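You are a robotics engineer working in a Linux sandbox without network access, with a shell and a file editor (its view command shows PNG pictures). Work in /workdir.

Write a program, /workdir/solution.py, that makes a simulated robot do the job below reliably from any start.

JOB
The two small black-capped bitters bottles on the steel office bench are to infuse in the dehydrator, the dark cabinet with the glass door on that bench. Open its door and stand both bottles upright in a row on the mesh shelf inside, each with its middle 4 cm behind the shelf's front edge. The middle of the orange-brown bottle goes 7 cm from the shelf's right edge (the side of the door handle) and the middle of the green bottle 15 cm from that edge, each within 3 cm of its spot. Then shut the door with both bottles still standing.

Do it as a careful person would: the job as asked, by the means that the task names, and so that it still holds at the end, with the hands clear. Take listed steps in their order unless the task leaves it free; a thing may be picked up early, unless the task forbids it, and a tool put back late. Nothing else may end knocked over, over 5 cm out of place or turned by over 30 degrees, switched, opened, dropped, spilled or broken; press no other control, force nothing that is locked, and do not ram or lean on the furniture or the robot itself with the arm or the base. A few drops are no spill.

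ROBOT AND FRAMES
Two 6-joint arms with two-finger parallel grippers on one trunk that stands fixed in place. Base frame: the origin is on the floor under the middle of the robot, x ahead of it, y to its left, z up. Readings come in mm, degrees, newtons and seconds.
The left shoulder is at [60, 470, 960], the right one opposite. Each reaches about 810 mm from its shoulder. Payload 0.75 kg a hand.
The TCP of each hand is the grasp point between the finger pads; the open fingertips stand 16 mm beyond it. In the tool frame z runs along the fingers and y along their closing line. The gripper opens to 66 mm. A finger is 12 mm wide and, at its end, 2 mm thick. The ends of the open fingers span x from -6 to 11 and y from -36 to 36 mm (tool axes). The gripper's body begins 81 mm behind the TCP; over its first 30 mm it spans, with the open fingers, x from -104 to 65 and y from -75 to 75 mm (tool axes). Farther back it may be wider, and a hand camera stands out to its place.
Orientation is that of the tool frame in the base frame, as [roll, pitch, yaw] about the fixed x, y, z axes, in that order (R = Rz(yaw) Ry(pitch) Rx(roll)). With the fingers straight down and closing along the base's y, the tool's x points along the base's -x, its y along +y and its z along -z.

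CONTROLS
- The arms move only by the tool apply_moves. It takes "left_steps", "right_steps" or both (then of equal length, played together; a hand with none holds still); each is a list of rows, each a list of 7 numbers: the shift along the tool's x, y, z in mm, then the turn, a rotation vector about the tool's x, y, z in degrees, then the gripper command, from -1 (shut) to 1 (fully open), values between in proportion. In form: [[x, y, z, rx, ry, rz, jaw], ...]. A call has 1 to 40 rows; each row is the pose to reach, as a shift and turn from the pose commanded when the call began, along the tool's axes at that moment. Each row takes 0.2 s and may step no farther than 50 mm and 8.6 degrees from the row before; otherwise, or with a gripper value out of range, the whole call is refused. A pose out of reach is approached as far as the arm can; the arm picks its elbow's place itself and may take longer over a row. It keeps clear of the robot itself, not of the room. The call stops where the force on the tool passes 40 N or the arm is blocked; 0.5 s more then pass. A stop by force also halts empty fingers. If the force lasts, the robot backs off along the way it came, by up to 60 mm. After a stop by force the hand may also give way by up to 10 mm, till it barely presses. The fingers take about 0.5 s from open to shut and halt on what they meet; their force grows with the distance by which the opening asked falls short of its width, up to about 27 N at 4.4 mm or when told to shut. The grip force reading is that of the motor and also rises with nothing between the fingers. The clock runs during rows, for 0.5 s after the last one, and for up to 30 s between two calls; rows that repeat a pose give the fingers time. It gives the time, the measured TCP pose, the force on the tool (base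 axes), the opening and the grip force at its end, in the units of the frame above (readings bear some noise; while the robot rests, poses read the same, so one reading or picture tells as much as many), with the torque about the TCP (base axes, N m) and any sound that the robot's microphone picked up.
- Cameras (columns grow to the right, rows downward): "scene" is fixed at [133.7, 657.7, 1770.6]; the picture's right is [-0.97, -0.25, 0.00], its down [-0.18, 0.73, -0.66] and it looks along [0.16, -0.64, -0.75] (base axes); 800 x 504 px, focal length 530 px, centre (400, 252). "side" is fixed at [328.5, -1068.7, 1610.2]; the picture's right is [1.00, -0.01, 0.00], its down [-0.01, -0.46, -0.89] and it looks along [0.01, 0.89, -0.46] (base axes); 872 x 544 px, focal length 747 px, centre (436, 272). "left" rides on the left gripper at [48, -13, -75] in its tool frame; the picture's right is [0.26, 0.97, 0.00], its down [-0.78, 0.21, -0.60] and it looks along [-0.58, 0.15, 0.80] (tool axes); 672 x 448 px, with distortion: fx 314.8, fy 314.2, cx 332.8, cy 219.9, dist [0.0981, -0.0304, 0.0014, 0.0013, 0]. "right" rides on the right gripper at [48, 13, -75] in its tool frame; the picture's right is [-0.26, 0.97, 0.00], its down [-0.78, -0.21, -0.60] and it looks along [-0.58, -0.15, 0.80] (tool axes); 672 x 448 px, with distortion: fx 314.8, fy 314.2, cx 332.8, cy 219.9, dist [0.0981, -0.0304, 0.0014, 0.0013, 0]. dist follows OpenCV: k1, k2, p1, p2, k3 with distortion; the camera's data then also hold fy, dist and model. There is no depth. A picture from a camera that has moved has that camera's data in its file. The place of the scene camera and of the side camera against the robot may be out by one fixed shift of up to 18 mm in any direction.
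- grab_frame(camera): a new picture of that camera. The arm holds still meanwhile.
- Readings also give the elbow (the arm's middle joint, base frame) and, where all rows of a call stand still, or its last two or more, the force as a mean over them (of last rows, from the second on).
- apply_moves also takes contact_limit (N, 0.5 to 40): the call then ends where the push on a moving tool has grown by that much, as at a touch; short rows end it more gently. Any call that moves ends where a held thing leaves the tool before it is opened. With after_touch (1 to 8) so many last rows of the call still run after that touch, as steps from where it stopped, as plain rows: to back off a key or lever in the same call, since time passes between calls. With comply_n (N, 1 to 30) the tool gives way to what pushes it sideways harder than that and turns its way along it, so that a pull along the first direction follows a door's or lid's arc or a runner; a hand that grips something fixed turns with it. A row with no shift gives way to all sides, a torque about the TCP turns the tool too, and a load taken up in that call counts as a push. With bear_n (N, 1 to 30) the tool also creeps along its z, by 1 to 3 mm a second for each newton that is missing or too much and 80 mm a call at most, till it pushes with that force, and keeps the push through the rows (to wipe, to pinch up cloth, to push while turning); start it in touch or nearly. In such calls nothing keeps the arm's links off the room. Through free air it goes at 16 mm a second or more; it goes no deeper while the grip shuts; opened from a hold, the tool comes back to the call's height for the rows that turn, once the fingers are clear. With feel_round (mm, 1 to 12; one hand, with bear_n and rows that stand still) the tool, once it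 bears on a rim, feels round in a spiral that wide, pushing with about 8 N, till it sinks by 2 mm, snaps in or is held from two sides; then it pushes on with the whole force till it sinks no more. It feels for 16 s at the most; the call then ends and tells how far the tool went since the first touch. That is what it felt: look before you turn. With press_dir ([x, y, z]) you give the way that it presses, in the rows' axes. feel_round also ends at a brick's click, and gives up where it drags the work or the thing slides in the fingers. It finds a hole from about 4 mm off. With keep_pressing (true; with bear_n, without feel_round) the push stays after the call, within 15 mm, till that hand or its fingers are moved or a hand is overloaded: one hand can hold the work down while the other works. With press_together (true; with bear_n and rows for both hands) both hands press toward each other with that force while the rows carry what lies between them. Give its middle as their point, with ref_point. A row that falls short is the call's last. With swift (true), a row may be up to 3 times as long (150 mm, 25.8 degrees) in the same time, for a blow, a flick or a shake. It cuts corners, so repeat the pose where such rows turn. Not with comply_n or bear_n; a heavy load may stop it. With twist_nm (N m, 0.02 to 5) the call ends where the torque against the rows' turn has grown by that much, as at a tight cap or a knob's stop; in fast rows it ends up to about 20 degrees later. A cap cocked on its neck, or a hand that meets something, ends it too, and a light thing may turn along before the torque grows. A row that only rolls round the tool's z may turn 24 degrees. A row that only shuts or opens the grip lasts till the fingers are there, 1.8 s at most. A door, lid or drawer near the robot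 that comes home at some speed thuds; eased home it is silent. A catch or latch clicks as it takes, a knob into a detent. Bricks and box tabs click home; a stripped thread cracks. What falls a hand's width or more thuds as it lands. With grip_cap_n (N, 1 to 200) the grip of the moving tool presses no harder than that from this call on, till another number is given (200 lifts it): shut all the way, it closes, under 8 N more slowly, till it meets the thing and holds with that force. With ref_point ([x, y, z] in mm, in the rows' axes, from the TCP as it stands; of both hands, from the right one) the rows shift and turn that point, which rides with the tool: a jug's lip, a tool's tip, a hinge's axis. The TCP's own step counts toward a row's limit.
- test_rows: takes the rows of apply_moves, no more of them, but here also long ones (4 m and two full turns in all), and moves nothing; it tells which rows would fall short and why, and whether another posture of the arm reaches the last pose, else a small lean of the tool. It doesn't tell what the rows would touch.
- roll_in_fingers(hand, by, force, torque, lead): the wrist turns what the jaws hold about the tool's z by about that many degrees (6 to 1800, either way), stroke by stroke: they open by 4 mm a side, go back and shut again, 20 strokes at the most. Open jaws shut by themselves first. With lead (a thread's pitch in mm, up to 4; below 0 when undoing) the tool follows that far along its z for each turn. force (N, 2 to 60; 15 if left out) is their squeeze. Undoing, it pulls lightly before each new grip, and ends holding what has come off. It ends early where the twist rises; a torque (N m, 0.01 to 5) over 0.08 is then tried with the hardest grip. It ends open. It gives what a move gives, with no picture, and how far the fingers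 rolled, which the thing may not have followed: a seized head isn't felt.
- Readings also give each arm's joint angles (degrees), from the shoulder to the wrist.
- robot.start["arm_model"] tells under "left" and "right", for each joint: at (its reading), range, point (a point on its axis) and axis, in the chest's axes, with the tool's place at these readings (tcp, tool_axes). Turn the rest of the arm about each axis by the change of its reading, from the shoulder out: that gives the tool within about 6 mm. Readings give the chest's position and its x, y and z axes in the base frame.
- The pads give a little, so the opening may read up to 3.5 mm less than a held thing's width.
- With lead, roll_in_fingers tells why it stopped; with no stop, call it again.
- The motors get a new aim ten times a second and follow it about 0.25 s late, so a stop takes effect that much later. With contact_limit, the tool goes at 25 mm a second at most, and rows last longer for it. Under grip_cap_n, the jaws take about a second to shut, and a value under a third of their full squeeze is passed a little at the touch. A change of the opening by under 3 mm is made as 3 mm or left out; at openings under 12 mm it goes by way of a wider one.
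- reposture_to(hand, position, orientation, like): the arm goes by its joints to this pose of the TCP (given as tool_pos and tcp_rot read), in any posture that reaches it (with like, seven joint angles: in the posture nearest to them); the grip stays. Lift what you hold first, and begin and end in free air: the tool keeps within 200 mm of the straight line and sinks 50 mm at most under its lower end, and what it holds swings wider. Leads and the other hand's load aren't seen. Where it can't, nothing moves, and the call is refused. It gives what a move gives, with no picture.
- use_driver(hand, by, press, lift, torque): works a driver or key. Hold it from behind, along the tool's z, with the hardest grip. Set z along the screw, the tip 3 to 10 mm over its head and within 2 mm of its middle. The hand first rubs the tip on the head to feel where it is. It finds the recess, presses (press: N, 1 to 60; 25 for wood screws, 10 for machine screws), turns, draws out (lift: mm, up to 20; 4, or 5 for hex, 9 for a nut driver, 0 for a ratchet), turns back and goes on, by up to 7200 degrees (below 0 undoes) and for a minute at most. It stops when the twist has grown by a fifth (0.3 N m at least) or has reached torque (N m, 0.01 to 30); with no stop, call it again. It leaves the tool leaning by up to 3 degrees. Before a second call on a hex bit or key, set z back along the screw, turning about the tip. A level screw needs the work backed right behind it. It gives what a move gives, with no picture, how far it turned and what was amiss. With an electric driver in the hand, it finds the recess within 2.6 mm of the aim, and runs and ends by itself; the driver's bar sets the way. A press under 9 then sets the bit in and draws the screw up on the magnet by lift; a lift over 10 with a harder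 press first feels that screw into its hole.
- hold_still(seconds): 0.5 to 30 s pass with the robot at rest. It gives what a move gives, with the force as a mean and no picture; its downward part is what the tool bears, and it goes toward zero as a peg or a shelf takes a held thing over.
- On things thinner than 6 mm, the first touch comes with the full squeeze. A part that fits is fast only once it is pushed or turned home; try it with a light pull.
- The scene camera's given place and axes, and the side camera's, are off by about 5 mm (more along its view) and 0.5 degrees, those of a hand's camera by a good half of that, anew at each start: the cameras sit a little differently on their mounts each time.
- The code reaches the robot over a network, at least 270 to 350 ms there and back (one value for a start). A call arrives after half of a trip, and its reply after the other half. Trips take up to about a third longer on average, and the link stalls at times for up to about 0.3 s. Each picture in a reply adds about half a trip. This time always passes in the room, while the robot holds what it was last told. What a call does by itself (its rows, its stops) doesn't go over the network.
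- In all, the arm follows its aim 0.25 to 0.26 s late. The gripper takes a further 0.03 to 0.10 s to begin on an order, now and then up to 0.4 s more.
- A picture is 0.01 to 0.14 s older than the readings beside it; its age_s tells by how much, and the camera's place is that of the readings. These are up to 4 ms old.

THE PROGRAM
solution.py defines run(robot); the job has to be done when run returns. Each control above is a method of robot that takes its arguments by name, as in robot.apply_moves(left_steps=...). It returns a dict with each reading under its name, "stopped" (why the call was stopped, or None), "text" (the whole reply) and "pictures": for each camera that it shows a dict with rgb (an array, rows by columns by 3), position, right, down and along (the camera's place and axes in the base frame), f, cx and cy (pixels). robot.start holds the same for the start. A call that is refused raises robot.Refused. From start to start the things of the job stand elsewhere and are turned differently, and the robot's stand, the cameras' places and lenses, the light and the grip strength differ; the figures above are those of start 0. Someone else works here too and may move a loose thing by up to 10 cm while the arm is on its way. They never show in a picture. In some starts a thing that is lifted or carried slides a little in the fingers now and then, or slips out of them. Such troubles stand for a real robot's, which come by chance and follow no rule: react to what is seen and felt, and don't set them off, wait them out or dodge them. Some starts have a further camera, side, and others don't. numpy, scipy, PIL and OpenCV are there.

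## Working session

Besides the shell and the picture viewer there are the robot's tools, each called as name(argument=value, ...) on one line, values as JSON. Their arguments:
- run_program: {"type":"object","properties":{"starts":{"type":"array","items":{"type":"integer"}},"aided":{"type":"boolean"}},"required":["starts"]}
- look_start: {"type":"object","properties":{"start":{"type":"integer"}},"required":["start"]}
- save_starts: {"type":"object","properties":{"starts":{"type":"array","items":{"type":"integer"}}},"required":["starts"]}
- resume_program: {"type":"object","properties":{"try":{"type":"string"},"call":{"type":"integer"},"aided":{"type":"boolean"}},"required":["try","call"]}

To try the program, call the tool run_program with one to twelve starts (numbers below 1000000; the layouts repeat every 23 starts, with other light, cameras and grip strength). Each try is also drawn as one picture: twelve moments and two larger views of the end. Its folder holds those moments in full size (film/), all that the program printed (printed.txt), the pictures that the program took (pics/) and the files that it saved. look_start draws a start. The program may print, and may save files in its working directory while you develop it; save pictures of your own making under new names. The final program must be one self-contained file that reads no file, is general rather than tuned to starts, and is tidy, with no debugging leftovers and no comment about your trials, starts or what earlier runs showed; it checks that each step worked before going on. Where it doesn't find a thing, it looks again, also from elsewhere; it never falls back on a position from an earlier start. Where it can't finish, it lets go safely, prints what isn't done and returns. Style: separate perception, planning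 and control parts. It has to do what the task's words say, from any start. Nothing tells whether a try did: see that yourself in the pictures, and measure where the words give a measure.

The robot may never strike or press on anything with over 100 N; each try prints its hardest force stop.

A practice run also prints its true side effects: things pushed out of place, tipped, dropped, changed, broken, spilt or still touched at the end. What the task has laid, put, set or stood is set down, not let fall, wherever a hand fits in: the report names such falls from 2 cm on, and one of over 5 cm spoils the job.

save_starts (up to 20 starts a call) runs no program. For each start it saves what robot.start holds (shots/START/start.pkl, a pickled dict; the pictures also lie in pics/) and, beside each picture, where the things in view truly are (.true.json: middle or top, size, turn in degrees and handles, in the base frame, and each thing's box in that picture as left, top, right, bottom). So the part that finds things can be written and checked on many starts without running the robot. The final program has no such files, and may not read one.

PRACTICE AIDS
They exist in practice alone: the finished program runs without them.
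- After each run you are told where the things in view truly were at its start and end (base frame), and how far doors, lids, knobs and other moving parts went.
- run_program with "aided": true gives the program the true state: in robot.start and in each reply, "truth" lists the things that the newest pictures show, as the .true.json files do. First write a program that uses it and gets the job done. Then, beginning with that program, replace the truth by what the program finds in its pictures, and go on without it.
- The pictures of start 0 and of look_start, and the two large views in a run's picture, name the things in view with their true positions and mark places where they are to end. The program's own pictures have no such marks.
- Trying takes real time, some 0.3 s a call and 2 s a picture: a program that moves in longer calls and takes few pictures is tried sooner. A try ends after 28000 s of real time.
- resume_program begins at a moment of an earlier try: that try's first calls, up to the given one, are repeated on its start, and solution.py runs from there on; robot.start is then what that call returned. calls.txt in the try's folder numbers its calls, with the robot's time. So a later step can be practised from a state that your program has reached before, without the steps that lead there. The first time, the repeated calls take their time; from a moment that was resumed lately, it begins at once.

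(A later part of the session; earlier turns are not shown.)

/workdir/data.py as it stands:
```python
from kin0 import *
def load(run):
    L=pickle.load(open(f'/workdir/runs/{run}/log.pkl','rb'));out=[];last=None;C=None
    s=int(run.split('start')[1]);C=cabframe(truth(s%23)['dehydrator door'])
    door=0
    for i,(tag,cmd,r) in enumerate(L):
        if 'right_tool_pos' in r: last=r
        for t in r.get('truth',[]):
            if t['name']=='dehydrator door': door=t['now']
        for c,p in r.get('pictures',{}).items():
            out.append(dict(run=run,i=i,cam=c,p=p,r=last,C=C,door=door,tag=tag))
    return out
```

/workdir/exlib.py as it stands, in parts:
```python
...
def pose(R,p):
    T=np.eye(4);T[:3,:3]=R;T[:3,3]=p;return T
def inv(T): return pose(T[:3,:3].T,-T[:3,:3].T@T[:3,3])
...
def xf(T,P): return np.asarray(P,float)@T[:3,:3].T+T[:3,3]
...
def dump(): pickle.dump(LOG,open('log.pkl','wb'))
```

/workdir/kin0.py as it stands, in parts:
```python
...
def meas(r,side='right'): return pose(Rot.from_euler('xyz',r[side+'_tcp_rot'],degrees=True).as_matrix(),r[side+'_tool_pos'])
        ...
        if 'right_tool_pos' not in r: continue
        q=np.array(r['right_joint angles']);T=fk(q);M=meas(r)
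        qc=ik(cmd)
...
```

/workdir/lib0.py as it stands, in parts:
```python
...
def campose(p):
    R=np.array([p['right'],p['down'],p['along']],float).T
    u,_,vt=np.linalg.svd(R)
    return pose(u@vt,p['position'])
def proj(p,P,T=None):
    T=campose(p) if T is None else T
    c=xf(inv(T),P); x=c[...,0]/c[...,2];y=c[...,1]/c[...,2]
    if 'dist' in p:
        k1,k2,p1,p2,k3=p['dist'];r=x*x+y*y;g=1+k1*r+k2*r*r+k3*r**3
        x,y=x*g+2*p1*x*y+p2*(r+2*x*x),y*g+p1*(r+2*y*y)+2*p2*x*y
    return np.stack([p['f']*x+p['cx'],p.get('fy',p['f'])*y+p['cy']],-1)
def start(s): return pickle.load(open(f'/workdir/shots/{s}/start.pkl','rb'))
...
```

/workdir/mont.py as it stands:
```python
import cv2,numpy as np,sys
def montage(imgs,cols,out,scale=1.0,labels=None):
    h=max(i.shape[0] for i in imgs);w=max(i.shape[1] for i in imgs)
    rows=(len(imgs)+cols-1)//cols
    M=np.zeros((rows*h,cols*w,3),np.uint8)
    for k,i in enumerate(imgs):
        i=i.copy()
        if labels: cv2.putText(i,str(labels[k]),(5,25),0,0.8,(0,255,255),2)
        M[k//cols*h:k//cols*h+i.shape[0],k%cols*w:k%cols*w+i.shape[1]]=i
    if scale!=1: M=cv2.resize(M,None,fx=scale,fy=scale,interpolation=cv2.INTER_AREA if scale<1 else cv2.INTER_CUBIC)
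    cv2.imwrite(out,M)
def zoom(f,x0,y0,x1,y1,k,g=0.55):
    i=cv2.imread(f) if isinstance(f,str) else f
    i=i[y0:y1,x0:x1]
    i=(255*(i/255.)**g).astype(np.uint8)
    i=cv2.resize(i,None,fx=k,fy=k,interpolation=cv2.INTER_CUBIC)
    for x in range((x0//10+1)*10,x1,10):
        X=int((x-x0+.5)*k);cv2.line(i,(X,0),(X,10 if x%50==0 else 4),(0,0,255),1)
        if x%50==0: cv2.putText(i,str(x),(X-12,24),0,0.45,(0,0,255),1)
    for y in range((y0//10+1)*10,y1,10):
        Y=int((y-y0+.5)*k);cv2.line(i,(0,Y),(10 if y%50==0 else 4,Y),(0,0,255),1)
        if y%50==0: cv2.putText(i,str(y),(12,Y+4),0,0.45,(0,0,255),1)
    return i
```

View /workdir/v/a.png

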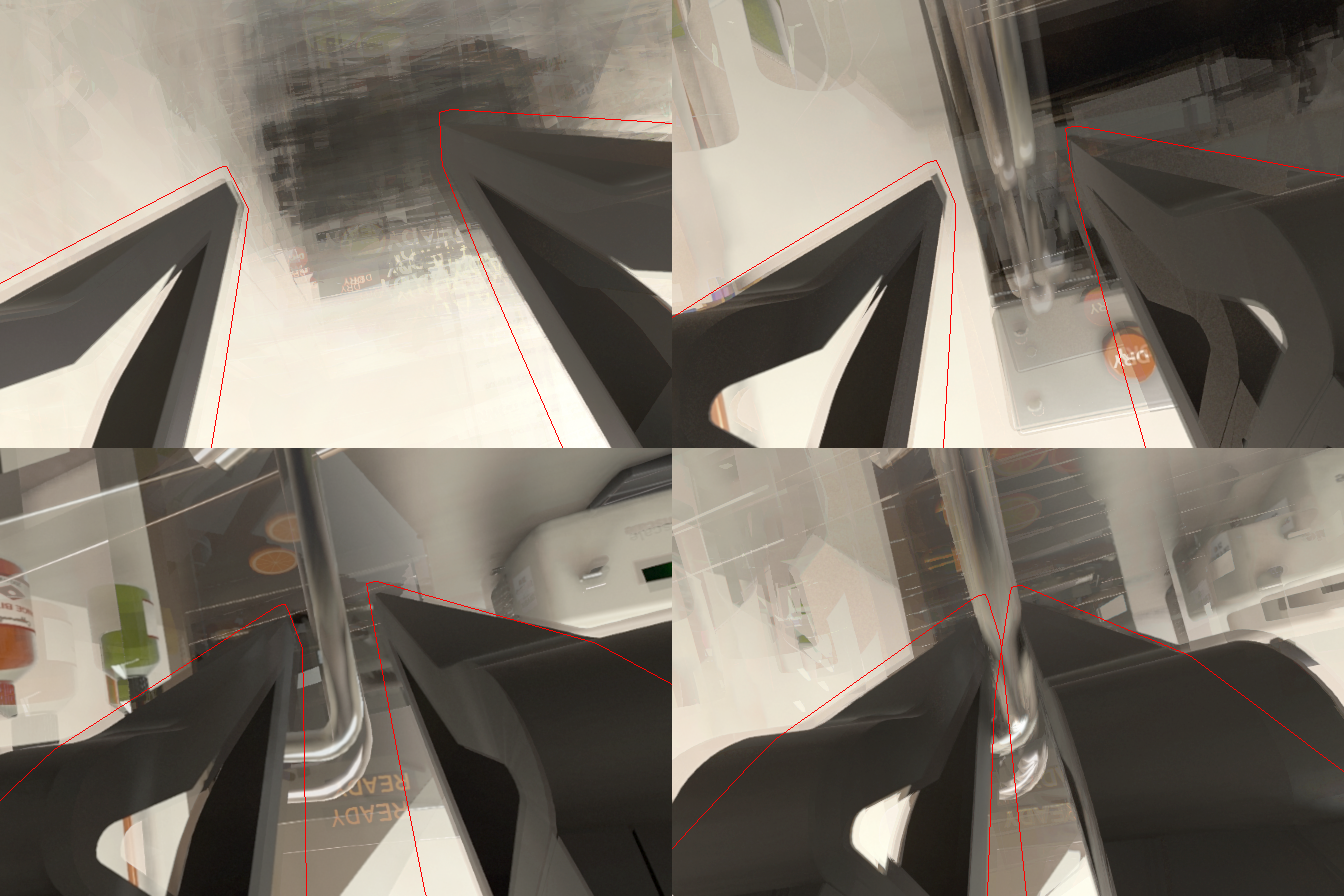

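```bash
cd /workdir; cat > ba2.py <<'E'
from data import *
from mont import *
from scipy.optimize import least_squares
from scipy.ndimage import map_coordinates, gaussian_filter
from scipy.sparse import lil_matrix
c=-166
P0=dict(px=-1,PW=168,pb=262,pt=329,d0=-66,d1=-176,dz0=282,dz1=308,kr=14,fx=8,W=168,Wi=160,sz=34,bz=5,rx=25,rw=147,rz=70,rb=62,tx=15,tw=40,tb=62,tt=92,dr=-335,dl=0,db=10,dx=0,fanr=60,fanw=10,fanx=332,hr=5)
def model(p,opened):
    S=[]
    def seg(n,a,b,B,k): 
        t=((np.arange(k)+.5)/k)[:,None];a=np.array(a,float);b=np.array(b,float)
        for q in a+(b-a)*t: S.append((n,q,(b-a)/np.linalg.norm(b-a),np.array(B,float)))
    X,Y,Z=np.eye(3);N=np.zeros(3);px=p['px']
    seg('dtop',[px,p['d0'],p['dz1']],[px,p['d1'],p['dz1']],Z,14);seg('dbot',[px,p['d0'],p['dz0']],[px,p['d1'],p['dz0']],-Z,14)
    seg('dl',[px,p['d0'],p['dz0']+2],[px,p['d0'],p['dz1']-2],Y,6);seg('dr',[px,p['d1'],p['dz0']+2],[px,p['d1'],p['dz1']-2],-Y,6)
    seg('pb',[px,c+160,p['pb']],[px,c-160,p['pb']],Z,30);seg('pt',[px,c+160,p['pt']],[px,c-160,p['pt']],N,30)
    seg('pr',[px,c-p['PW'],266],[px,c-p['PW'],325],N,8);seg('pl',[px,c+p['PW'],266],[px,c+p['PW'],325],N,8)
    for a in np.radians(np.arange(0,360,20)):
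        u=np.array([0,np.cos(a),np.sin(a)]);S.append(('key',np.array([-4.5,-266,295])+p['kr']*u,np.cross(X,u),-u))
    if opened:
        fx=p['fx']
        seg('sill',[fx,c+150,p['sz']],[fx,c-150,p['sz']],-Z,26)
        seg('wi',[fx,c-p['Wi'],45],[fx,c-p['Wi'],250],-Y,20);seg('wo',[fx,c-p['W'],15],[fx,c-p['W'],250],N,20)
        seg('wil',[fx,c+p['Wi'],45],[fx,c+p['Wi'],250],Y,20)
        seg('bot',[fx,c+150,p['bz']],[fx,c-150,p['bz']],N,20)
        for s in (1,-1):
            seg('rimt',[p['rx'],c+s*50,p['rz']],[p['rx'],c+s*135,p['rz']],-Z,10);seg('rimb',[p['rx'],c+s*50,p['rb']],[p['rx'],c+s*135,p['rb']],Z,10)
            seg('rime',[p['rx'],c+s*p['rw'],p['rb']+2],[p['rx'],c+s*p['rw'],p['rz']-2],-s*Y,2)
            seg('tabs',[p['tx'],c+s*p['tw'],p['rb']+2],[p['tx'],c+s*p['tw'],p['rz']-1],s*Y,3)
            for t in (1,-1):
                F=np.array([p['fanx'],c,170])
                seg('fan',F+s*p['fanw']*Y+t*18*Z,F+s*p['fanw']*Y+t*55*Z,-s*Y,3);seg('fan',F+s*p['fanw']*Z+t*18*Y,F+s*p['fanw']*Z+t*55*Y,-s*Z,3)
        seg('tabt',[p['tx'],c+35,p['tt']],[p['tx'],c-35,p['tt']],N,8);seg('tabb',[p['tx'],c+35,p['tb']],[p['tx'],c-35,p['tb']],Z,8)
    else:
        dx=p['dx']
        seg('doorr',[dx,p['dr'],15],[dx,p['dr'],250],-Y,22);seg('doorl',[dx,p['dl'],15],[dx,p['dl'],250],Y,22);seg('doorb',[dx,-10,p['db']],[dx,-325,p['db']],-Z,26)
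        for s in (1,-1): seg('bar',[-34,-306+s*p['hr'],95],[-34,-306+s*p['hr'],170],-s*Y,8)
    return np.array([s[0] for s in S]),*[np.array([s[k] for s in S]) for k in (1,2,3)]
def fmask(d):
    h=d['r']['right_grip_width']/2;p=d['p'];Tc=inv(meas(d['r']))@campose(p);M=np.zeros(p['rgb'].shape[:2],np.uint8)
    for sg in (1,-1):
        P=np.array([[-6,h,16],[11,h,16],[-6,h+3,16],[11,h+3,16],[23,h+2,-45],[23,h+22,-45],[-22,h,-60],[-22,h+26,-45],[28,h+34,-62],[23,h+2,-66]],float)*[1,sg,1]
        a=np.linspace(0,1,12)[:,None,None,None];Q=(P[:,None]*a+P[None]*(1-a)).reshape(-1,3)
        cc=xf(inv(Tc),Q);Q=Q[(cc[:,2]>5)&(np.hypot(cc[:,0],cc[:,1])<1.9*cc[:,2])]
        cv2.fillConvexPoly(M,cv2.convexHull(proj(p,Q,Tc).astype(np.int32)),1)
    M[:3]=M[-3:]=1;M[:,:3]=M[:,-3:]=1
    return cv2.dilate(M,np.ones((7,7),np.uint8))
def prep(d):
    rgb=d['p']['rgb'].astype(np.float32)
    d['g']=cv2.GaussianBlur(np.sqrt(rgb.mean(2)+4),(0,0),0.8)
    d['o']=cv2.GaussianBlur((rgb[...,0]-rgb[...,2])/(rgb.mean(2)+20)*6,(0,0),0.8)
    d['m']=fmask(d)
def geom(d,T,m):
    n,P,t,B=m;p=d['p']
    uv=proj(p,P,T);tt=proj(p,P+t,T)-uv;nn=np.c_[-tt[:,1],tt[:,0]];nn/=np.linalg.norm(nn,axis=1)[:,None]
    pol=np.sign(((proj(p,P+B,T)-uv)*nn).sum(1))
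    cc=xf(inv(T),P);H,W=d['m'].shape
    ok=(cc[:,2]>20)&(np.hypot(cc[:,0],cc[:,1])<1.5*cc[:,2])&(uv[:,0]>0)&(uv[:,0]<W-1)&(uv[:,1]>0)&(uv[:,1]<H-1)
    ok[ok]=d['m'][uv[ok,1].astype(int),uv[ok,0].astype(int)]==0
    return uv,nn,pol,ok
def profile(d,uv,nn,iskey,s):
    q=uv[:,None]+nn[:,None]*s[None,:,None]
    f=lambda im: map_coordinates(im,[q[...,1],q[...,0]],order=1,mode='nearest')
    return np.where(iskey[:,None],f(d['o']),f(d['g']))
def match(d,T,m,R):
    uv,nn,pol,ok=geom(d,T,m);s=np.arange(-R-1,R+1.01,.25)
    v=profile(d,uv,nn,m[0]=='key',s);g=(v[:,4:]-v[:,:-4]);s=s[2:-2]
    g=np.where(pol[:,None]==0,np.abs(g),g*pol[:,None])
    k=np.argmax(g*np.exp(-.5*(s/R)**2),1);i=np.arange(len(k))
    for _ in range(3):
        k=np.clip(k,1,len(s)-2);k=k+np.argmax(np.c_[g[i,k-1],g[i,k],g[i,k+1]],1)-1
    ok&=(g[i,k]>0.25)&(k>0)&(k<len(s)-1)
    return uv+nn*s[k][:,None],nn,ok
def delta(T,x): return pose(Rot.from_rotvec(x[3:],degrees=True).as_matrix()@T[:3,:3],T[:3,3]+x[:3])
def coarse(d,T,m):
    uv,nn,pol,ok=geom(d,T,m);best=(-1,T)
    G=[[cv2.GaussianBlur(cv2.Sobel(d[k],-1,a,1-a)/8,(0,0),2)*(d['m']==0) for a in (1,0)] for k in 'go'];key=m[0]=='key'
    H,W=d['m'].shape
    for rzz in (-4,-2,0,2,4):
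      for dz in (-15,0,15):
        A=T@pose(rz(rzz),[0,0,dz]);cc=xf(inv(A),m[1])
        a=np.arange(-8,8.1,.5);rv=np.stack(np.meshgrid(a,a,[0]),-1).reshape(-1,3);Rs=Rot.from_rotvec(rv,degrees=True).as_matrix()
        sel=(cc[:,2]>20)&(np.hypot(cc[:,0],cc[:,1])<1.5*cc[:,2])
        q=np.round(proj(d['p'],cc[sel]@Rs,np.eye(4))).astype(int);x=q[...,0].clip(0,W-1);y=q[...,1].clip(0,H-1)
        g=np.where(key[sel],G[1][0][y,x]*nn[sel,0]+G[1][1][y,x]*nn[sel,1],G[0][0][y,x]*nn[sel,0]+G[0][1][y,x]*nn[sel,1])
        sc=np.tanh(np.where(pol[sel]==0,np.abs(g)*.7,g*pol[sel])/.3).sum(1);k=sc.argmax()
        if sc[k]>best[0]: best=(sc[k],A@pose(Rs[k],[0,0,0]))
    return best[1]
def fit(d,T,m,Rs=(8,5,3,2)):
    for R in Rs:
        q,nn,ok=match(d,T,m,R)
        f=lambda x:np.r_[((proj(d['p'],m[1][ok],delta(T,x))-q[ok])*nn[ok]).sum(1),x[:3]/20,x[3:]/5]
        s=least_squares(f,np.zeros(6),loss='cauchy',f_scale=R/3);T=delta(T,s.x)
    return T,(np.abs(s.fun[:-6])<1).sum(),geom(d,T,m)[3].sum()
def draw(d,T,m):
    im=(255*(d['p']['rgb'][...,::-1]/255.)**0.6).astype(np.uint8).copy();uv,nn,pol,ok=geom(d,T,m)
    for u in uv[ok]: cv2.circle(im,tuple((u*4).astype(int)),3,(0,0,255),-1,cv2.LINE_AA,2)
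    return im
if __name__=='__main__':
    D=[d for r in ['003_start0','004_start3','004_start12'] for d in load(r) if d['cam']=='right' and (d['door']<1 or d['door']>55) and d['r']['right_grip_width']>35]
    K=[]
    for d in D:
        prep(d);m=model(P0,d['door']>1);d['T0']=inv(d['C'])@campose(d['p'])
        d['T'],n,v=fit(d,coarse(d,d['T0'],m),m)
        e=np.r_[d['T'][:3,3]-d['T0'][:3,3],Rot.from_matrix(d['T'][:3,:3]@d['T0'][:3,:3].T).as_rotvec(degrees=True)]
        print(d['run'],d['i'],n,v,e.round(1))
        if n>70: K.append(d)
    pickle.dump([(d['run'],d['i'],d['T']) for d in K],open('ba2.pkl','wb'))
E
time python ba2.py
```

```text
003_start0 1 103 141 [-20.6  12.7   2.9   2.8   2.5   1. ]
003_start0 3 45 57 [-6.2 17.3 -4.1  2.1  0.3 -1.9]
003_start0 5 33 34 [-13.9   7.3  -4.7   3.5   1.6  -0.4]
003_start0 25 186 291 [-19.3   0.   -7.1   0.8   2.8   2.9]
003_start0 27 130 233 [-12.    6.2   6.    3.5   2.6   1.3]
003_start0 29 82 135 [-0.7  1.6 -0.5  1.   3.4  2.5]
003_start0 31 80 109 [ 1.  -2.2 -4.2  0.9  3.6  2.8]
003_start0 33 70 105 [-1.5  0.6 -0.3  1.3  4.5  1.3]
004_start3 1 96 133 [ 2.7  4.4  1.5 -1.3 -1.  -0.5]
004_start3 3 99 146 [ 5.  14.3  2.2 -1.2 -1.3 -1.7]
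004_start3 5 94 155 [ 0.6  4.4 -1.3 -1.3 -1.1 -0.7]
004_start3 7 95 146 [ 4.7  4.1  1.  -1.7 -0.6 -0.5]
004_start3 9 68 107 [ 3.8 -0.6 -2.3 -1.9 -1.2  0.6]
004_start3 11 46 83 [15.3  4.2 -5.4 -1.6 -3.8 -1.6]
004_start3 13 42 65 [ 11.2  15.6 -12.7  -2.9  -5.1  -4. ]
004_start3 15 33 45 [ 9.3  8.9  0.9 -3.  -1.8 -2.2]
004_start3 17 16 18 [ 6.9  4.4  1.3 -2.2 -1.6 -1.8]
004_start3 38 166 285 [10.8  5.2 11.8 -1.  -0.4  0.2]
004_start3 40 148 257 [ 5.  -2.8 -1.5 -1.3 -1.6  1.2]
004_start3 42 76 148 [ 1.1 -3.5 -2.5 -1.9 -1.9  1.6]
004_start3 44 95 194 [ 5.3  2.8  1.1 -2.2  0.2  1.2]
004_start3 46 40 90 [ 7.3 -7.6  3.5 -0.4  0.8  1.9]
004_start3 48 19 42 [ 11.7 -11.5 -40.3  -6.6  -7.1   2.4]
004_start3 50 43 100 [ 2.5 -0.2  7.4 -1.4  1.1  1.6]
004_start3 52 46 78 [ 0.9 -0.3 -3.1 -1.9 -2.1  1.4]
004_start3 54 59 101 [ 6.   0.5 -5.4 -1.9 -2.9  1.9]
004_start3 56 42 77 [ 4.1 -1.7 -2.4 -1.7 -2.5  3.4]
004_start3 58 40 58 [ 6.4  1.5 -0.7 -2.4 -3.3  1.7]
004_start3 60 25 57 [-16.5   9.1 -17.9  -6.5   1.8   2.9]
004_start3 62 14 23 [ 1.9 -1.3  7.1  7.6 -1.2 -0.1]
004_start3 64 6 13 [-10.9  -0.5 -11.8  -1.6   8.4  -1.3]
004_start3 69 111 225 [ 3.4 -2.7  0.2 -1.3 -1.5  0.9]
004_start12 1 111 156 [-4.2  3.9  6.3 -0.   2.1  0.7]
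004_start12 3 113 168 [-1.7  8.6  6.4 -0.4  2.7  0.1]
004_start12 5 95 163 [  4.1 -11.4  13.1   0.6   3.8   2.8]
004_start12 7 96 146 [-6.9  1.2  0.5  0.7  0.8  1.6]
004_start12 9 86 116 [-5.1 -0.2  1.4  1.1  0.2  0.7]
004_start12 11 61 103 [-3.1  7.9  0.5  0.7  1.8 -1. ]
004_start12 13 56 80 [-6.7  1.   3.6  0.6  2.2  0.2]
004_start12 15 38 55 [ 2.   5.4  3.3 -0.1  1.4 -1.6]
004_start12 17 23 24 [ 1.   1.2  2.   0.9  1.6 -1.8]
004_start12 38 174 283 [-3.6  4.3 -3.1 -0.8  1.6  0.3]
004_start12 40 149 255 [-4.3 -3.5 -0.9  0.6  1.1  1.9]
004_start12 42 75 140 [-1.1 -4.6 -4.3  0.5  1.1  1.1]
004_start12 44 112 203 [ 2.4 -1.1  1.2  1.6  0.4  1.3]
004_start12 46 46 109 [0.  3.7 0.8 2.1 1.4 1.2]
004_start12 48 38 81 [-0.   4.4  1.6  1.7  1.6  0.7]
004_start12 50 61 95 [ 1.1 -1.1 -1.4  1.   0.4  0.5]
004_start12 52 48 88 [-0.7 -8.6 -7.9 -0.5  0.3  1.7]
004_start12 54 66 109 [ -0.   -7.2 -12.1  -1.    0.2   0. ]
004_start12 56 47 70 [ 11.3 -10.5 -11.   -1.5  -1.2  -1.3]
004_start12 58 43 69 [ 5.7 -9.6 -7.5 -1.3 -0.1 -1.3]
004_start12 60 32 58 [ 2.1 -8.4 -4.9 -0.9  1.1 -1.4]
004_start12 62 13 34 [  3.6 -22.7  51.1  -3.2  -0.5  -1.2]
004_start12 64 0 15 [79.3 21.7 14.6 -1.3  9.2 -2.6]
004_start12 69 127 243 [-4.7 -4.1 -0.9  0.2  1.3  1.8]
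real	0m16.601s
user	0m13.746s
sys	0m2.967s
```

```bash
cd /workdir; cat > ba3.py <<'E'
from ba2 import *
K=pickle.load(open('ba2.pkl','rb'));KT={(a,b):T for a,b,T in K}
D=[d for r in ['003_start0','004_start3','004_start12'] for d in load(r) if (d['run'],d['i']) in KT and d['cam']=='right']
for d in D: prep(d);d['T']=KT[d['run'],d['i']];d['T0']=inv(d['C'])@campose(d['p'])
p=dict(P0);keys=list(p);nP=len(keys)
for R in (5,4,3,3,2,2,2):
    M=[match(d,d['T'],model(p,d['door']>1),R) for d in D]
    def res(x):
        pp=dict(zip(keys,x[:nP]));mm=[model(pp,o)[1] for o in (0,1)];r=[]
        for i,(d,(q,nn,ok)) in enumerate(zip(D,M)):
            T=delta(d['T'],x[nP+6*i:][:6])
            r+=[((proj(d['p'],mm[d['door']>1][ok],T)-q[ok])*nn[ok]).sum(1),(T[:3,3]-d['T0'][:3,3])/15]
        return np.concatenate(r+[(x[:nP]-list(P0.values()))/20,[(pp['fanx']-332)/2,pp['dx']*2]])
    x=np.r_[list(p.values()),np.zeros(6*len(D))]
    for it in range(4):
        r=res(x);J=np.zeros((len(r),len(x)))
        for k in range(nP): e=np.zeros(len(x));e[k]=.01;J[:,k]=(res(x+e)-r)/.01
        off=np.cumsum([0]+[m[2].sum()+3 for m in M])
        for k in range(6):
            e=np.zeros(len(x));e[nP+k::6]=.01;dr=(res(x+e)-r)/.01
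            for i in range(len(D)): J[off[i]:off[i+1],nP+6*i+k]=dr[off[i]:off[i+1]]
        w=1/(1+(r/(R/4))**2);x-=np.linalg.solve(J.T@(J*w[:,None])+1e-6*np.eye(len(x)),J.T@(w*r))
    p=dict(zip(keys,x[:nP]))
    for i,d in enumerate(D): d['T']=delta(d['T'],x[nP+6*i:][:6])
print({k:round(float(v),1) for k,v in p.items()})
S={}
for i,(d,(q,nn,ok)) in enumerate(zip(D,M)):
    m=model(p,d['door']>1);r=((proj(d['p'],m[1],d['T'])-q)*nn).sum(1);vis=geom(d,d['T'],m)[3]
    for n,a,o,v in zip(m[0],r,ok,vis):
        if v:S.setdefault(n,[]).append(a if o else 9)
    print(d['run'],d['i'],np.r_[d['T'][:3,3]-d['T0'][:3,3],Rot.from_matrix(d['T'][:3,:3]@d['T0'][:3,:3].T).as_rotvec(degrees=True)].round(1))
print({str(k):(len(v),round(float(np.mean(np.abs(v)<1)),2),round(float(np.median(np.abs(v))),2)) for k,v in S.items()})
pickle.dump((p,[(d['run'],d['i'],d['T']) for d in D]),open('ba3.pkl','wb'))
I=[draw(d,d['T'],model(p,d['door']>1)) for d in D]
montage([I[k] for k in (2,6,11,14,18,21)],3,'v/a.png',1)
E
time python ba3.py
```

```text
{'px': 1.2, 'PW': 169.4, 'pb': 260.8, 'pt': 327.2, 'd0': -60.2, 'd1': -169.9, 'dz0': 283.0, 'dz1': 308.5, 'kr': 13.6, 'fx': 12.2, 'W': 169.1, 'Wi': 159.8, 'sz': 31.1, 'bz': 0.7, 'rx': 26.8, 'rw': 144.8, 'rz': 73.1, 'rb': 62.0, 'tx': 15.0, 'tw': 39.5, 'tb': 61.2, 'tt': 91.5, 'dr': -333.5, 'dl': 2.5, 'db': 12.2, 'dx': 2.5, 'fanr': 60.0, 'fanw': 13.9, 'fanx': 331.9, 'hr': 5.2}
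003_start0 1 [-14.7   5.3  -1.5   2.9   2.    2.3]
003_start0 25 [-17.    4.6  -4.4   0.7   3.3   2.4]
003_start0 27 [-13.8   5.6   1.4   3.6   1.9   1.6]
003_start0 29 [-6.7 16.5 -1.1  1.3  3.6  0.8]
003_start0 31 [ 4.1  7.5 -3.8  0.6  4.1  1.4]
004_start3 1 [ 9.7 -0.8  0.2 -1.3 -1.   0.6]
004_start3 3 [ 7.7 -1.2  0.2 -0.9 -1.5  0.4]
004_start3 5 [ 5.9 -2.3 -1.3 -0.8 -1.1 -0.2]
004_start3 7 [ 7.8 -1.1 -2.5 -1.2 -1.1  0.3]
004_start3 38 [ 9.1  0.   1.7 -0.8 -1.5  0.9]
004_start3 40 [ 8.  -0.8  0.1 -1.4 -1.   0.8]
004_start3 42 [ 6.2 -0.4  1.3 -1.5 -1.   0.8]
004_start3 44 [ 5.5  1.3 -2.9 -2.1 -0.6  1.2]
004_start3 69 [ 7.5 -0.4  1.3 -1.2 -1.1  0.4]
004_start12 1 [-0.3 -1.7  0.9  0.6  1.4  1.6]
004_start12 3 [-1.7 -1.4 -1.5 -0.1  1.6  1.5]
004_start12 5 [-0.6 -2.2 -0.6  0.2  1.6  2.1]
004_start12 7 [-0.7 -2.9 -0.4  1.2  0.9  2.1]
004_start12 9 [ 1.1 -1.   0.8  1.1  0.3  1.4]
004_start12 38 [-2.2 -1.6 -0.4 -0.5  2.1  1.1]
004_start12 40 [-1.7 -1.2 -0.2  0.7  1.5  1.4]
004_start12 42 [ 0.8 -4.5 -2.6  0.9  1.6  1.4]
004_start12 44 [ 2.  -0.4 -2.7  1.4 -0.4  1. ]
004_start12 69 [-1.  -1.5  0.3  0.3  1.8  1.3]
{'dtop': (183, 0.97, 0.25), 'dbot': (177, 0.97, 0.25), 'dr': (116, 0.95, 0.25), 'pb': (439, 0.96, 0.25), 'pt': (411, 0.94, 0.24), 'pr': (90, 1.0, 0.22), 'key': (352, 0.86, 0.29), 'doorr': (157, 0.97, 0.25), 'doorl': (110, 0.97, 0.23), 'doorb': (179, 1.0, 0.23), 'bar': (146, 0.9, 0.28), 'dl': (36, 0.83, 0.2), 'pl': (8, 1.0, 0.23), 'sill': (284, 1.0, 0.25), 'wi': (190, 0.97, 0.24), 'wo': (181, 0.78, 0.29), 'wil': (96, 0.92, 0.25), 'bot': (166, 0.82, 0.38), 'rimt': (246, 0.98, 0.25), 'rimb': (238, 0.97, 0.26), 'rime': (45, 0.56, 0.79), 'tabs': (74, 0.39, 9.0), 'fan': (309, 0.98, 0.25), 'tabt': (101, 0.9, 0.25), 'tabb': (104, 0.98, 0.25)}
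real	0m6.932s
user	0m9.845s
sys	0m0.162s
```

View /workdir/v/a.png

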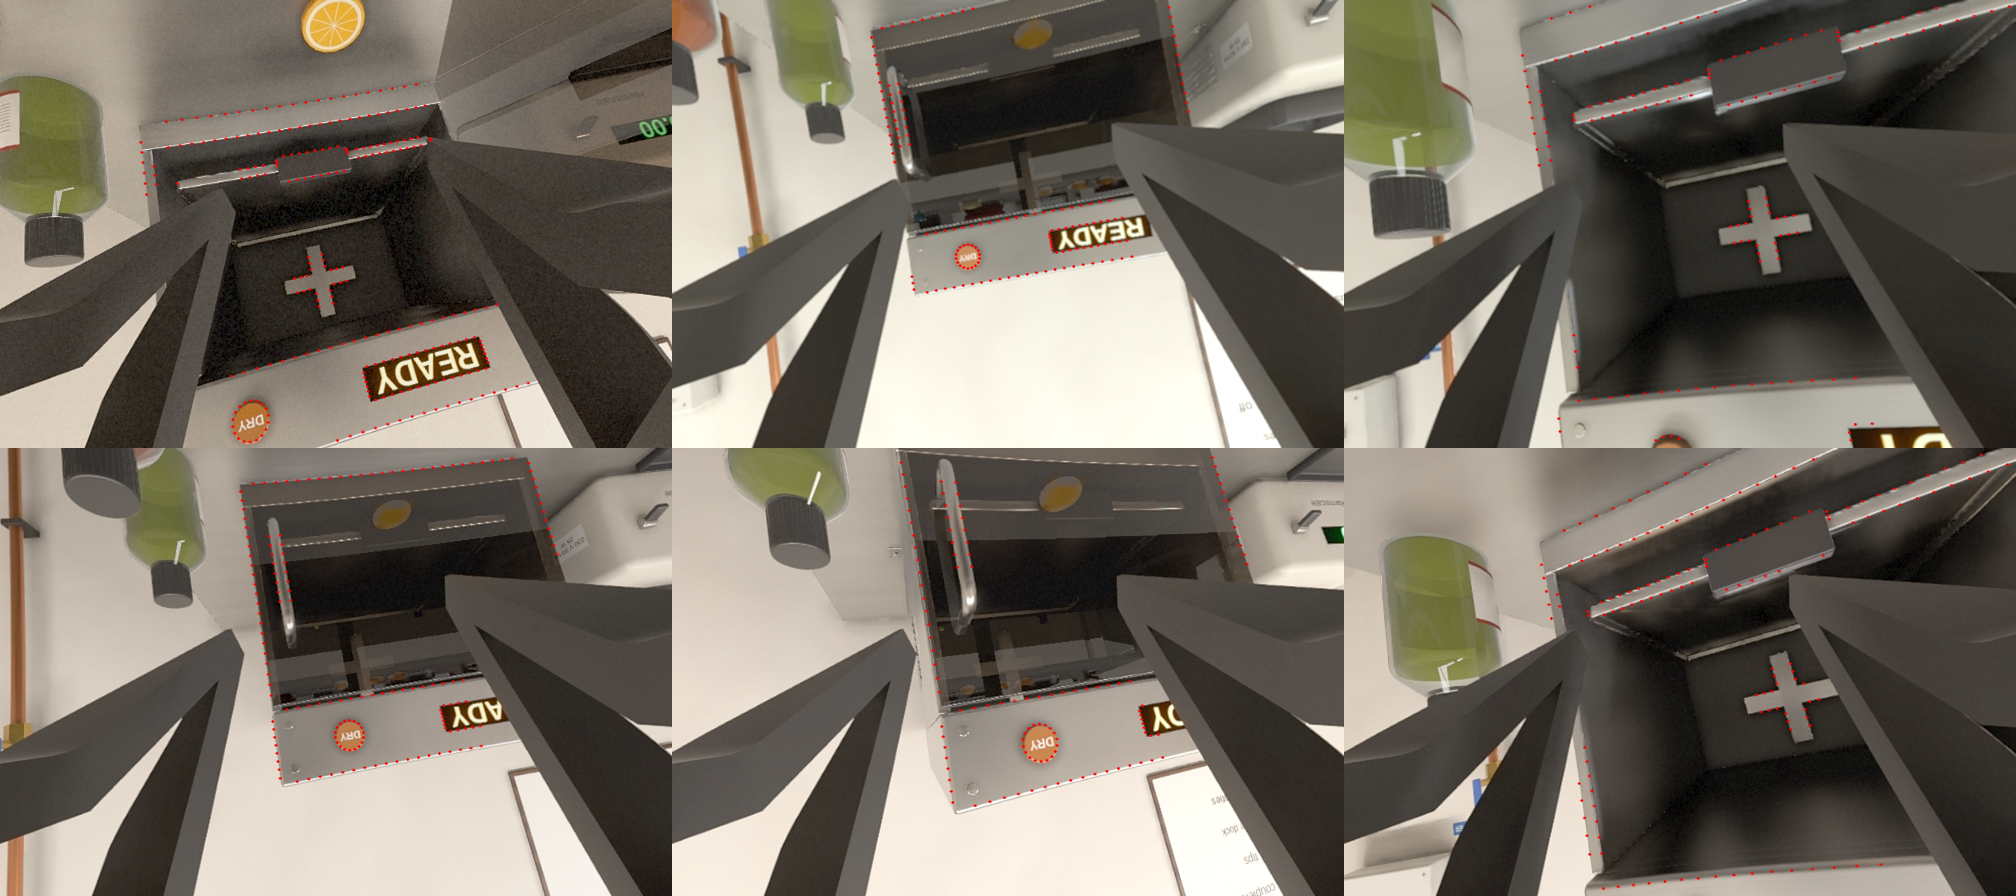

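```bash
cd /workdir; cat > cal.py <<'E'
from ba2 import *
p,K=pickle.load(open('ba3.pkl','rb'));KT={(a,b):T for a,b,T in K}
runs=['003_start0','004_start3','004_start12']
D=[d for r in runs for d in load(r) if d['cam']=='right' and (d['door']<1 or d['door']>55) and d['r']['right_grip_width']>35 and abs(d['r']['right_force'][1])<24]
def chain(q):
    a0,a1,a3,a4,a5,a6=q[0],q[1],q[3],q[4],q[5],q[6]
    S=np.array([60,-470.,960]);R0=rz(a0);R=R0@Ry(a1);E=S+R@L1
    R=R@Ry(a3);W=E+R[:,2]*L2;R4=R@rz(a4);R6=R4@Ry(a5)@rz(a6)
    ax=np.array([[0,0,1],R0[:,1],R0[:,1],R[:,2],R4[:,1],R6[:,2]]);o=np.array([S,S,E,W,W,W])
    ms=[(0.8,S+.75*(E-S),2),(0.8,E+.6*(W-E),3),(0.9,W+R6@[-10,0,90],6)]
    tq=np.zeros(6)
    for m,c,n in ms: tq[:n]+=(ax[:n]*np.cross(c-o[:n],[0,0,-9.81*m])).sum(1)/1000
    return ax,o,tq
def corrected(d,off,mount,comp,back,fr):
    ax,o,tq=d['ch'];dq=off+comp*tq+back*np.tanh(tq/0.1)+fr*d['lag']
    A=np.eye(4)
    for a,c,e in zip(ax,o,dq):
        R=Rot.from_rotvec(a*e,degrees=True).as_matrix();A=A@pose(R,c-R@c)
    return inv(d['C'])@A@campose(d['p'])@pose(Rot.from_rotvec(mount[3:],degrees=True).as_matrix(),mount[:3])
for d in D:
    prep(d);d['ch']=chain(d['r']['right_joint angles']);d['m_']=model(p,d['door']>1);d['T']=KT.get((d['run'],d['i']));d['lag']=np.zeros(6)
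def solve(DD,x0,usec,useb):
    for d in DD:
        q,nn,ok=match(d,d['T'],d['m_'],2.5)
        f=lambda x:((proj(d['p'],d['m_'][1][ok],delta(d['T'],x))-q[ok])*nn[ok]).sum(1)
        r=f(np.zeros(6));J=np.array([(f(e*.01)-r)/.01 for e in np.eye(6)]).T;w=1/(1+(r/.5)**2)
        H=J.T@(J*w[:,None])/1.0**2+1e-6*np.eye(6);d['z']=delta(d['T'],-np.linalg.solve(H+1e-3*np.eye(6),J.T@(w*r)))
        d['W']=np.linalg.cholesky(np.linalg.inv(np.linalg.inv(H)+np.diag([.7]*3+[.15]*3)**2)).T
    def err(x,d):
        y=x[12+12*runs.index(d['run']):][:12];T=corrected(d,y[:6],y[6:],x[:6]*usec,x[6:12]*useb,0)
        return np.r_[d['z'][:3,3]-T[:3,3],Rot.from_matrix(d['z'][:3,:3]@T[:3,:3].T).as_rotvec(degrees=True)],T
    pr=np.r_[[3]*12,([3]*6+[2.5]*3+[.4]*3)*3]
    s=least_squares(lambda x:np.concatenate([d['W']@err(x,d)[0] for d in DD]+[x/pr]),x0,loss='soft_l1')
    return s,err
s,err=solve([d for d in D if d['T'] is not None],np.zeros(48),1,0)
for d in D:
    if d['T'] is None:
        d['z']=np.eye(4);T,n,v=fit(d,err(s.x,d)[1],d['m_'],(5,3,2))
        if n>35 and n>.7*v: d['T']=T
DD=[d for d in D if d['T'] is not None]
for uc,ub in ((0,0),(1,0),(1,1)):
    s,err=solve(DD,np.zeros(48),uc,ub);print(uc,ub,'cost',s.cost,len(DD));print(s.x.reshape(-1,6))
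for d in DD: print(d['run'],d['i'],err(s.x,d)[0].round(1),np.linalg.norm(d['W']@err(s.x,d)[0]).round(1),d['ch'][2].round(1))
E
time python cal.py
```

```text
0 0 cost 136.83100470110017 43
[[ 0.    0.    0.    0.    0.    0.  ]
 [ 0.    0.    0.    0.    0.    0.  ]
 [-0.04 -0.13 -0.04  3.76 -2.49 -0.55]
 [-0.88 -0.3  -5.35 -0.43  0.11  0.08]
 [ 0.42 -0.06  0.03 -1.77  0.33 -0.71]
 [ 0.64 -0.84  7.58  0.47  0.04  0.01]
 [-0.42  0.1  -0.46  1.9  -0.86 -1.54]
 [-3.65 -0.65 -0.07  0.06  0.11  0.1 ]]
1 0 cost 136.1889540947591 43
[[ 0.    0.    0.06 -0.23  0.02 -0.17]
 [-0.   -0.    0.   -0.   -0.   -0.  ]
 [-0.06 -0.12 -0.33  3.93 -2.51 -0.59]
 [-0.89 -0.31 -5.44 -0.45  0.11  0.08]
 [ 0.42 -0.06 -0.27 -1.65  0.27 -0.74]
 [ 0.47 -0.92  7.51  0.49 -0.01 -0.02]
 [-0.42  0.1  -0.73  2.03 -0.92 -1.55]
 [-3.79 -0.54 -0.08  0.06  0.06  0.07]]
1 1 cost 136.06325537658023 43
[[ 0.    0.    0.07 -0.25 -0.01 -0.06]
 [-0.   -0.01 -0.36  0.13  0.02 -0.6 ]
 [-0.08 -0.1  -0.02  3.82 -2.52 -0.6 ]
 [-0.88 -0.32 -5.5  -0.45  0.12  0.08]
 [ 0.41 -0.04  0.06 -1.76  0.27 -0.75]
 [ 0.48 -0.87  7.52  0.48 -0.01 -0.02]
 [-0.42  0.12 -0.4   1.93 -0.92 -1.55]
 [-3.78 -0.52 -0.07  0.05  0.06  0.07]]
003_start0 1 [-3.  -0.7 -1.   0.1 -0.2  0. ] 3.4 [ 0.   3.8  4.4  0.6  0.3 -0. ]
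003_start0 3 [-0.9  0.5 -1.  -0.1 -0.3 -0.6] 2.5 [0.  5.  4.5 0.5 0.2 0. ]
003_start0 25 [-3.9  2.7 -0.1  0.1 -0.1  0. ] 5.2 [ 0.   5.2  4.1  0.7  0.  -0. ]
003_start0 27 [-2.5 -0.4 -0.6  0.2 -0.1 -0.1] 3.5 [0.  6.2 4.4 0.5 0.3 0. ]
003_start0 29 [ 4.5 13.5  5.2 -0.1  0.5 -1.1] 13.7 [ 0.   5.7  4.4  0.7 -0.  -0. ]
003_start0 31 [ 6.5  5.1 -1.6 -0.6 -0.  -0.5] 9.0 [ 0.   5.6  4.4  0.6 -0.  -0. ]
003_start0 33 [-4.   2.7 -1.3 -0.4 -0.9 -0.1] 2.0 [ 0.   6.9  4.3  0.6 -0.2 -0. ]
004_start3 1 [ 1.4 -0.4  0.9  0.   0.1  0. ] 1.4 [ 0.   5.1  4.4  0.5  0.3 -0. ]
004_start3 3 [-0.2  0.1 -0.8 -0.  -0.2  0. ] 0.9 [ 0.   7.   4.1  0.6  0.2 -0. ]
004_start3 5 [-0.5  0.8 -1.7 -0.1 -0.3 -0.1] 1.4 [ 0.   9.1  3.4  0.5  0.3 -0. ]
004_start3 7 [ 0.9 -0.5  0.3  0.1 -0.2  0.1] 1.8 [ 0.   7.   4.   0.3  0.3 -0. ]
004_start3 9 [ 1.8 -0.7 -0.1  0.   0.1  0.1] 1.8 [ 0.   4.8  4.6  0.2  0.6 -0. ]
004_start3 11 [ 1.5 -1.5 -3.1 -0.3 -0.7  0.3] 2.5 [ 0.   7.2  4.4  0.7  0.1 -0. ]
004_start3 13 [ 2.1  1.8 -3.7 -0.1 -0.9 -0.5] 1.7 [ 0.   5.6  4.5  0.5  0.3 -0. ]
004_start3 15 [ 0.3 -0.4  0.4 -0.1  0.2  0.2] 1.1 [ 0.   6.1  4.5  0.5  0.3 -0. ]
004_start3 38 [ 0.6 -1.2  0.2 -0.  -0.  -0. ] 1.4 [ 0.   4.7  4.2  0.7  0.  -0. ]
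004_start3 40 [ 0.1 -0.3  0.9  0.   0.1 -0. ] 1.2 [ 0.   5.7  4.4  0.5  0.3 -0. ]
004_start3 42 [-1.   1.3  0.9 -0.1 -0.  -0. ] 2.5 [ 0.   8.2  4.3  0.6  0.2 -0. ]
004_start3 44 [-0.9 -0.3 -0.2  0.   0.   0.2] 1.8 [ 0.   5.9  4.6  0.1  0.6 -0. ]
004_start3 46 [-1.1  2.1  0.7 -0.2 -0.  -0.1] 2.1 [ 0.   8.7  4.4  0.3  0.4 -0. ]
004_start3 48 [ 1.3 -2.7 -0.   0.  -0.   0.5] 2.0 [0.  8.8 4.5 0.4 0.4 0. ]
004_start3 52 [-1.1  0.7  0.3  0.2  0.1 -0.2] 2.3 [ 0.   7.7  4.4  0.5  0.1 -0. ]
004_start3 54 [ 1.9 -0.9  3.9  0.1  0.5  0.1] 3.9 [ 0.   6.5  4.   0.5 -0.5 -0. ]
004_start3 56 [-9.6  7.9  0.6  1.4  2.1 -1.3] 5.9 [ 0.   6.7  3.5  0.4 -0.6 -0. ]
004_start3 69 [-0.1  0.8  0.5 -0.1  0.1 -0. ] 1.2 [ 0.   7.8  4.2  0.6  0.2 -0. ]
004_start12 1 [ 0.8 -0.1  0.9  0.   0.2  0. ] 0.9 [ 0.   3.6  4.3  0.5  0.3 -0. ]
004_start12 3 [-0.2  0.6 -0.2  0.1 -0.1 -0.1] 0.7 [ 0.   5.7  4.1  0.7  0.1 -0. ]
004_start12 7 [-0.  -0.9 -1.1  0.1 -0.2  0. ] 1.7 [ 0.   6.1  4.   0.4  0.3 -0. ]
004_start12 9 [ 0.3 -0.  -0.1 -0.1 -0.1  0. ] 0.7 [ 0.   3.5  4.6  0.3  0.5 -0. ]
004_start12 11 [ 1.  -1.  -0.5 -0.2 -0.2  0.1] 1.5 [ 0.   6.4  4.2  0.7  0.1 -0. ]
004_start12 13 [ 1.3 -0.3 -1.4 -0.  -0.5 -0. ] 1.1 [ 0.   4.5  4.4  0.6  0.2 -0. ]
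004_start12 15 [-3.4 -4.9  6.5  0.3  2.1  1.6] 2.7 [0.  4.8 4.4 0.5 0.2 0. ]
004_start12 38 [-0.3  0.9  1.1  0.   0.1 -0. ] 1.2 [ 0.   4.8  4.   0.7 -0.1  0. ]
004_start12 40 [-0.2  0.4  0.2  0.1  0.1  0. ] 1.1 [0.  4.8 4.3 0.6 0.2 0. ]
004_start12 42 [ 2.2 -3.  -1.4  0.3  0.   0.2] 5.0 [0.  7.3 4.2 0.6 0.1 0. ]
004_start12 44 [-0.3  0.7 -4.  -0.1 -0.4  0.1] 4.8 [0.  4.2 4.6 0.2 0.6 0. ]
004_start12 46 [-1.5 -0.1 -0.5 -0.1  0.   0. ] 2.2 [0.  7.2 4.4 0.4 0.3 0. ]
004_start12 48 [-1.2  0.   0.8  0.   0.2  0.1] 2.1 [0.  7.5 4.4 0.4 0.3 0. ]
004_start12 52 [-1.3  1.   2.5  0.1  0.4 -0.2] 3.7 [ 0.   6.4  4.2  0.6 -0.1  0. ]
004_start12 54 [-0.9  0.9 -8.9 -0.1 -1.  -0.2] 6.5 [ 0.   5.4  3.7  0.6 -0.5  0. ]
004_start12 56 [ 6.4 -3.2 -7.1 -0.6 -2.1  0.4] 5.3 [ 0.   5.7  3.1  0.4 -0.6  0. ]
004_start12 58 [-1.7  0.1 -6.7 -0.2 -0.6 -0. ] 4.9 [ 0.   6.1  3.5  0.4 -0.6  0. ]
004_start12 69 [-0.   0.5  1.2 -0.   0.2 -0.1] 1.6 [ 0.   6.3  4.2  0.6  0.1 -0. ]
real	0m15.226s
user	0m20.654s
sys	0m0.166s
```

```bash
cd /workdir; cat > cal2.py <<'E'
from ba2 import *
import sys
p,K=pickle.load(open('ba3.pkl','rb'));KT={(a,b):T for a,b,T in K}
exec(open('cal.py').read().split('def solve')[0].split("KT={(a,b):T for a,b,T in K}")[1])
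NP=6+6+4+3
def cam(d,y):
    q=dict(d['p']);q['f']=q['f']*(1+y[12]/100);q['fy']=q['fy']*(1+y[12]/100);q['cx']+=y[13];q['cy']+=y[14];q['dist']=np.array(q['dist'])+[y[15]/100,0,0,0,0]
    T=corrected(d,y[:6],y[6:12],0,0,0);T[:3,3]+=y[16:19]
    return q,T
for name,pr in [('joint+mount',[3]*6+[2.5]*3+[.4]*3+[1e-3]*7),('+f',[3]*6+[2.5]*3+[.4]*3+[2]+[1e-3]*6),('+f c k',[3]*6+[2.5]*3+[.4]*3+[2,3,3,2]+[1e-3]*3),('+shift',[3]*6+[2.5]*3+[.4]*3+[1e-3]*4+[10]*3),('all',[3]*6+[2.5]*3+[.4]*3+[2,3,3,2]+[10]*3)]:
  print(name)
  for run in runs:
    DD=[d for d in D if d['run']==run and d['T'] is not None]
    M=[match(d,d['T'],d['m_'],2.5) for d in DD]
    def res(y):
        r=[]
        for d,(q,nn,ok) in zip(DD,M):
            c_,T=cam(d,y);r.append(((proj(c_,d['m_'][1][ok],T)-q[ok])*nn[ok]).sum(1))
        return np.concatenate(r+[y/pr*3])
    s=least_squares(res,np.zeros(NP),loss='soft_l1',f_scale=.5,x_scale=pr)
    print(' ',run,'med %.2f'%np.median(np.abs(s.fun)),s.x.round(1))
E
time python cal2.py
```

```text
joint+mount
  003_start0 med 0.40 [ 0.1 -0.1  0.1  3.4 -2.4  0.1 -1.9  0.8 -7.2  0.   0.7  0.1 -0.  -0.   0.   0.  -0.  -0.   0. ]
  004_start3 med 0.40 [ 0.3 -0.1  0.1 -1.8  0.4 -0.7  2.4 -1.1  6.4  0.4  0.1  0.   0.   0.   0.   0.   0.   0.  -0. ]
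  004_start12 med 0.33 [-0.2 -0.  -0.1  1.6 -1.1 -1.2 -3.4  0.1  0.6  0.2 -0.  -0.  -0.  -0.  -0.   0.  -0.   0.  -0. ]
+f
  003_start0 med 0.40 [ 0.1 -0.5  0.4  3.3 -2.5  0.  -1.  -0.4 -0.  -0.1  0.6  0.1 -2.  -0.   0.   0.  -0.  -0.   0. ]
  004_start3 med 0.41 [ 0.3 -0.1  0.1 -1.8  0.4 -0.7  2.3 -0.6  4.6  0.4  0.1  0.   0.7  0.   0.  -0.   0.   0.  -0. ]
  004_start12 med 0.35 [-0.2 -0.1 -0.1  1.6 -1.1 -1.2 -3.2 -0.2  1.5  0.2 -0.  -0.  -0.4 -0.  -0.   0.  -0.   0.  -0. ]
+f c k
  003_start0 med 0.36 [ 0.1 -0.4  0.4  3.4 -2.4 -0.  -2.2 -0.1  0.8 -0.4  0.6  0.1 -2.5 -1.3  1.6  0.7 -0.  -0.   0. ]
  004_start3 med 0.40 [ 0.3 -0.1  0.1 -1.8  0.4 -0.6  2.5 -0.4  4.8  0.3  0.2  0.   0.6  0.9  0.7  0.   0.   0.  -0. ]
  004_start12 med 0.34 [-0.2 -0.1 -0.1  1.7 -1.1 -1.3 -3.3 -0.7  0.8  0.3 -0.  -0.  -0.2 -0.2 -1.2  0.5 -0.   0.  -0. ]
+shift
  003_start0 med 0.30 [ -0.7   0.    0.1   3.5  -3.1  -0.5   0.4  -4.5  -0.4  -0.1   0.3   0.   -0.   -0.   -0.    0.  -11.5  -1.9   5.1]
  004_start3 med 0.36 [ 0.4 -0.4  0.2 -1.8  0.7 -0.7  1.   4.8  2.3  0.3  0.3  0.   0.   0.   0.   0.   4.3  3.2 -7.7]
  004_start12 med 0.33 [-0.3 -0.  -0.1  1.6 -1.1 -1.3 -3.7  0.4  1.2  0.2  0.   0.  -0.  -0.  -0.   0.  -1.6  0.9 -0.3]
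all
  003_start0 med 0.27 [ -0.6  -0.4   0.5   3.5  -3.2  -0.5   0.1  -5.4   6.1  -0.4   0.3   0.   -2.1  -0.7   0.9   0.2 -10.1  -1.    5.8]
  004_start3 med 0.36 [ 0.5 -0.3  0.2 -1.8  0.7 -0.6  2.   5.5  1.   0.4  0.3  0.   0.6  0.4  0.2  0.3  4.7  1.2 -7.6]
  004_start12 med 0.33 [-0.5 -0.1 -0.1  1.6 -1.  -1.5 -4.3 -0.2  1.8  0.4  0.1  0.1 -0.4  0.  -1.3  0.4 -2.1  2.4 -0.9]
real	0m6.439s
user	0m11.721s
sys	0m0.180s
```

```bash
cd /workdir; cat > tips.py <<'E'
from kin0 import *
from mont import *
ims=[];info=[]
for s in range(40):
    d=start(s)
    for side in ('right','left'):
        p=d['pictures'][side];Tc=inv(meas(d,side))@campose(p)
        ims.append((side,s,p['rgb'].mean(2).astype(np.float32),Tc,p,d[side+'_grip_width']))
for side in ('right','left'):
    S=[i for i in ims if i[0]==side]
    print(side,'cam in tool mean',np.mean([i[3][:3,3] for i in S],0),'sd',np.std([i[3][:3,3] for i in S],0),np.std([Rot.from_matrix(S[0][3][:3,:3].T@i[3][:3,:3]).as_rotvec(degrees=True) for i in S],0),set((i[4]['f'],i[4]['cx'],i[4]['cy']) for i in S))
S=[i for i in ims if i[0]=='right']
T=[]
for i in S[:24]:
    im=(255*(i[4]['rgb'][...,::-1]/255.)**.7).astype(np.uint8).copy()
    uv=proj(i[4],[[11,33,16],[-6,33,16],[11,-33,16],[-6,-33,16]],i[3])
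    im=cv2.resize(im,None,fx=2,fy=2)
    for u in uv: cv2.circle(im,tuple((u*2+.5).astype(int)),2,(0,0,255),-1)
    T.append(np.hstack([im[310:470,380:520],im[200:360,830:970]]))
montage(T,6,'v/a.png',1,list(range(24)))
E
python tips.py
```

```text
right cam in tool mean [ 48.57  12.67 -75.09] sd [1.   0.96 0.19] [0.05 0.06 0.06] {(314.8, 332.8, 219.9)}
left cam in tool mean [ 48.13 -12.85 -73.34] sd [0.39 0.41 0.23] [0.07 0.06 0.06] {(314.8, 332.8, 219.9)}
```

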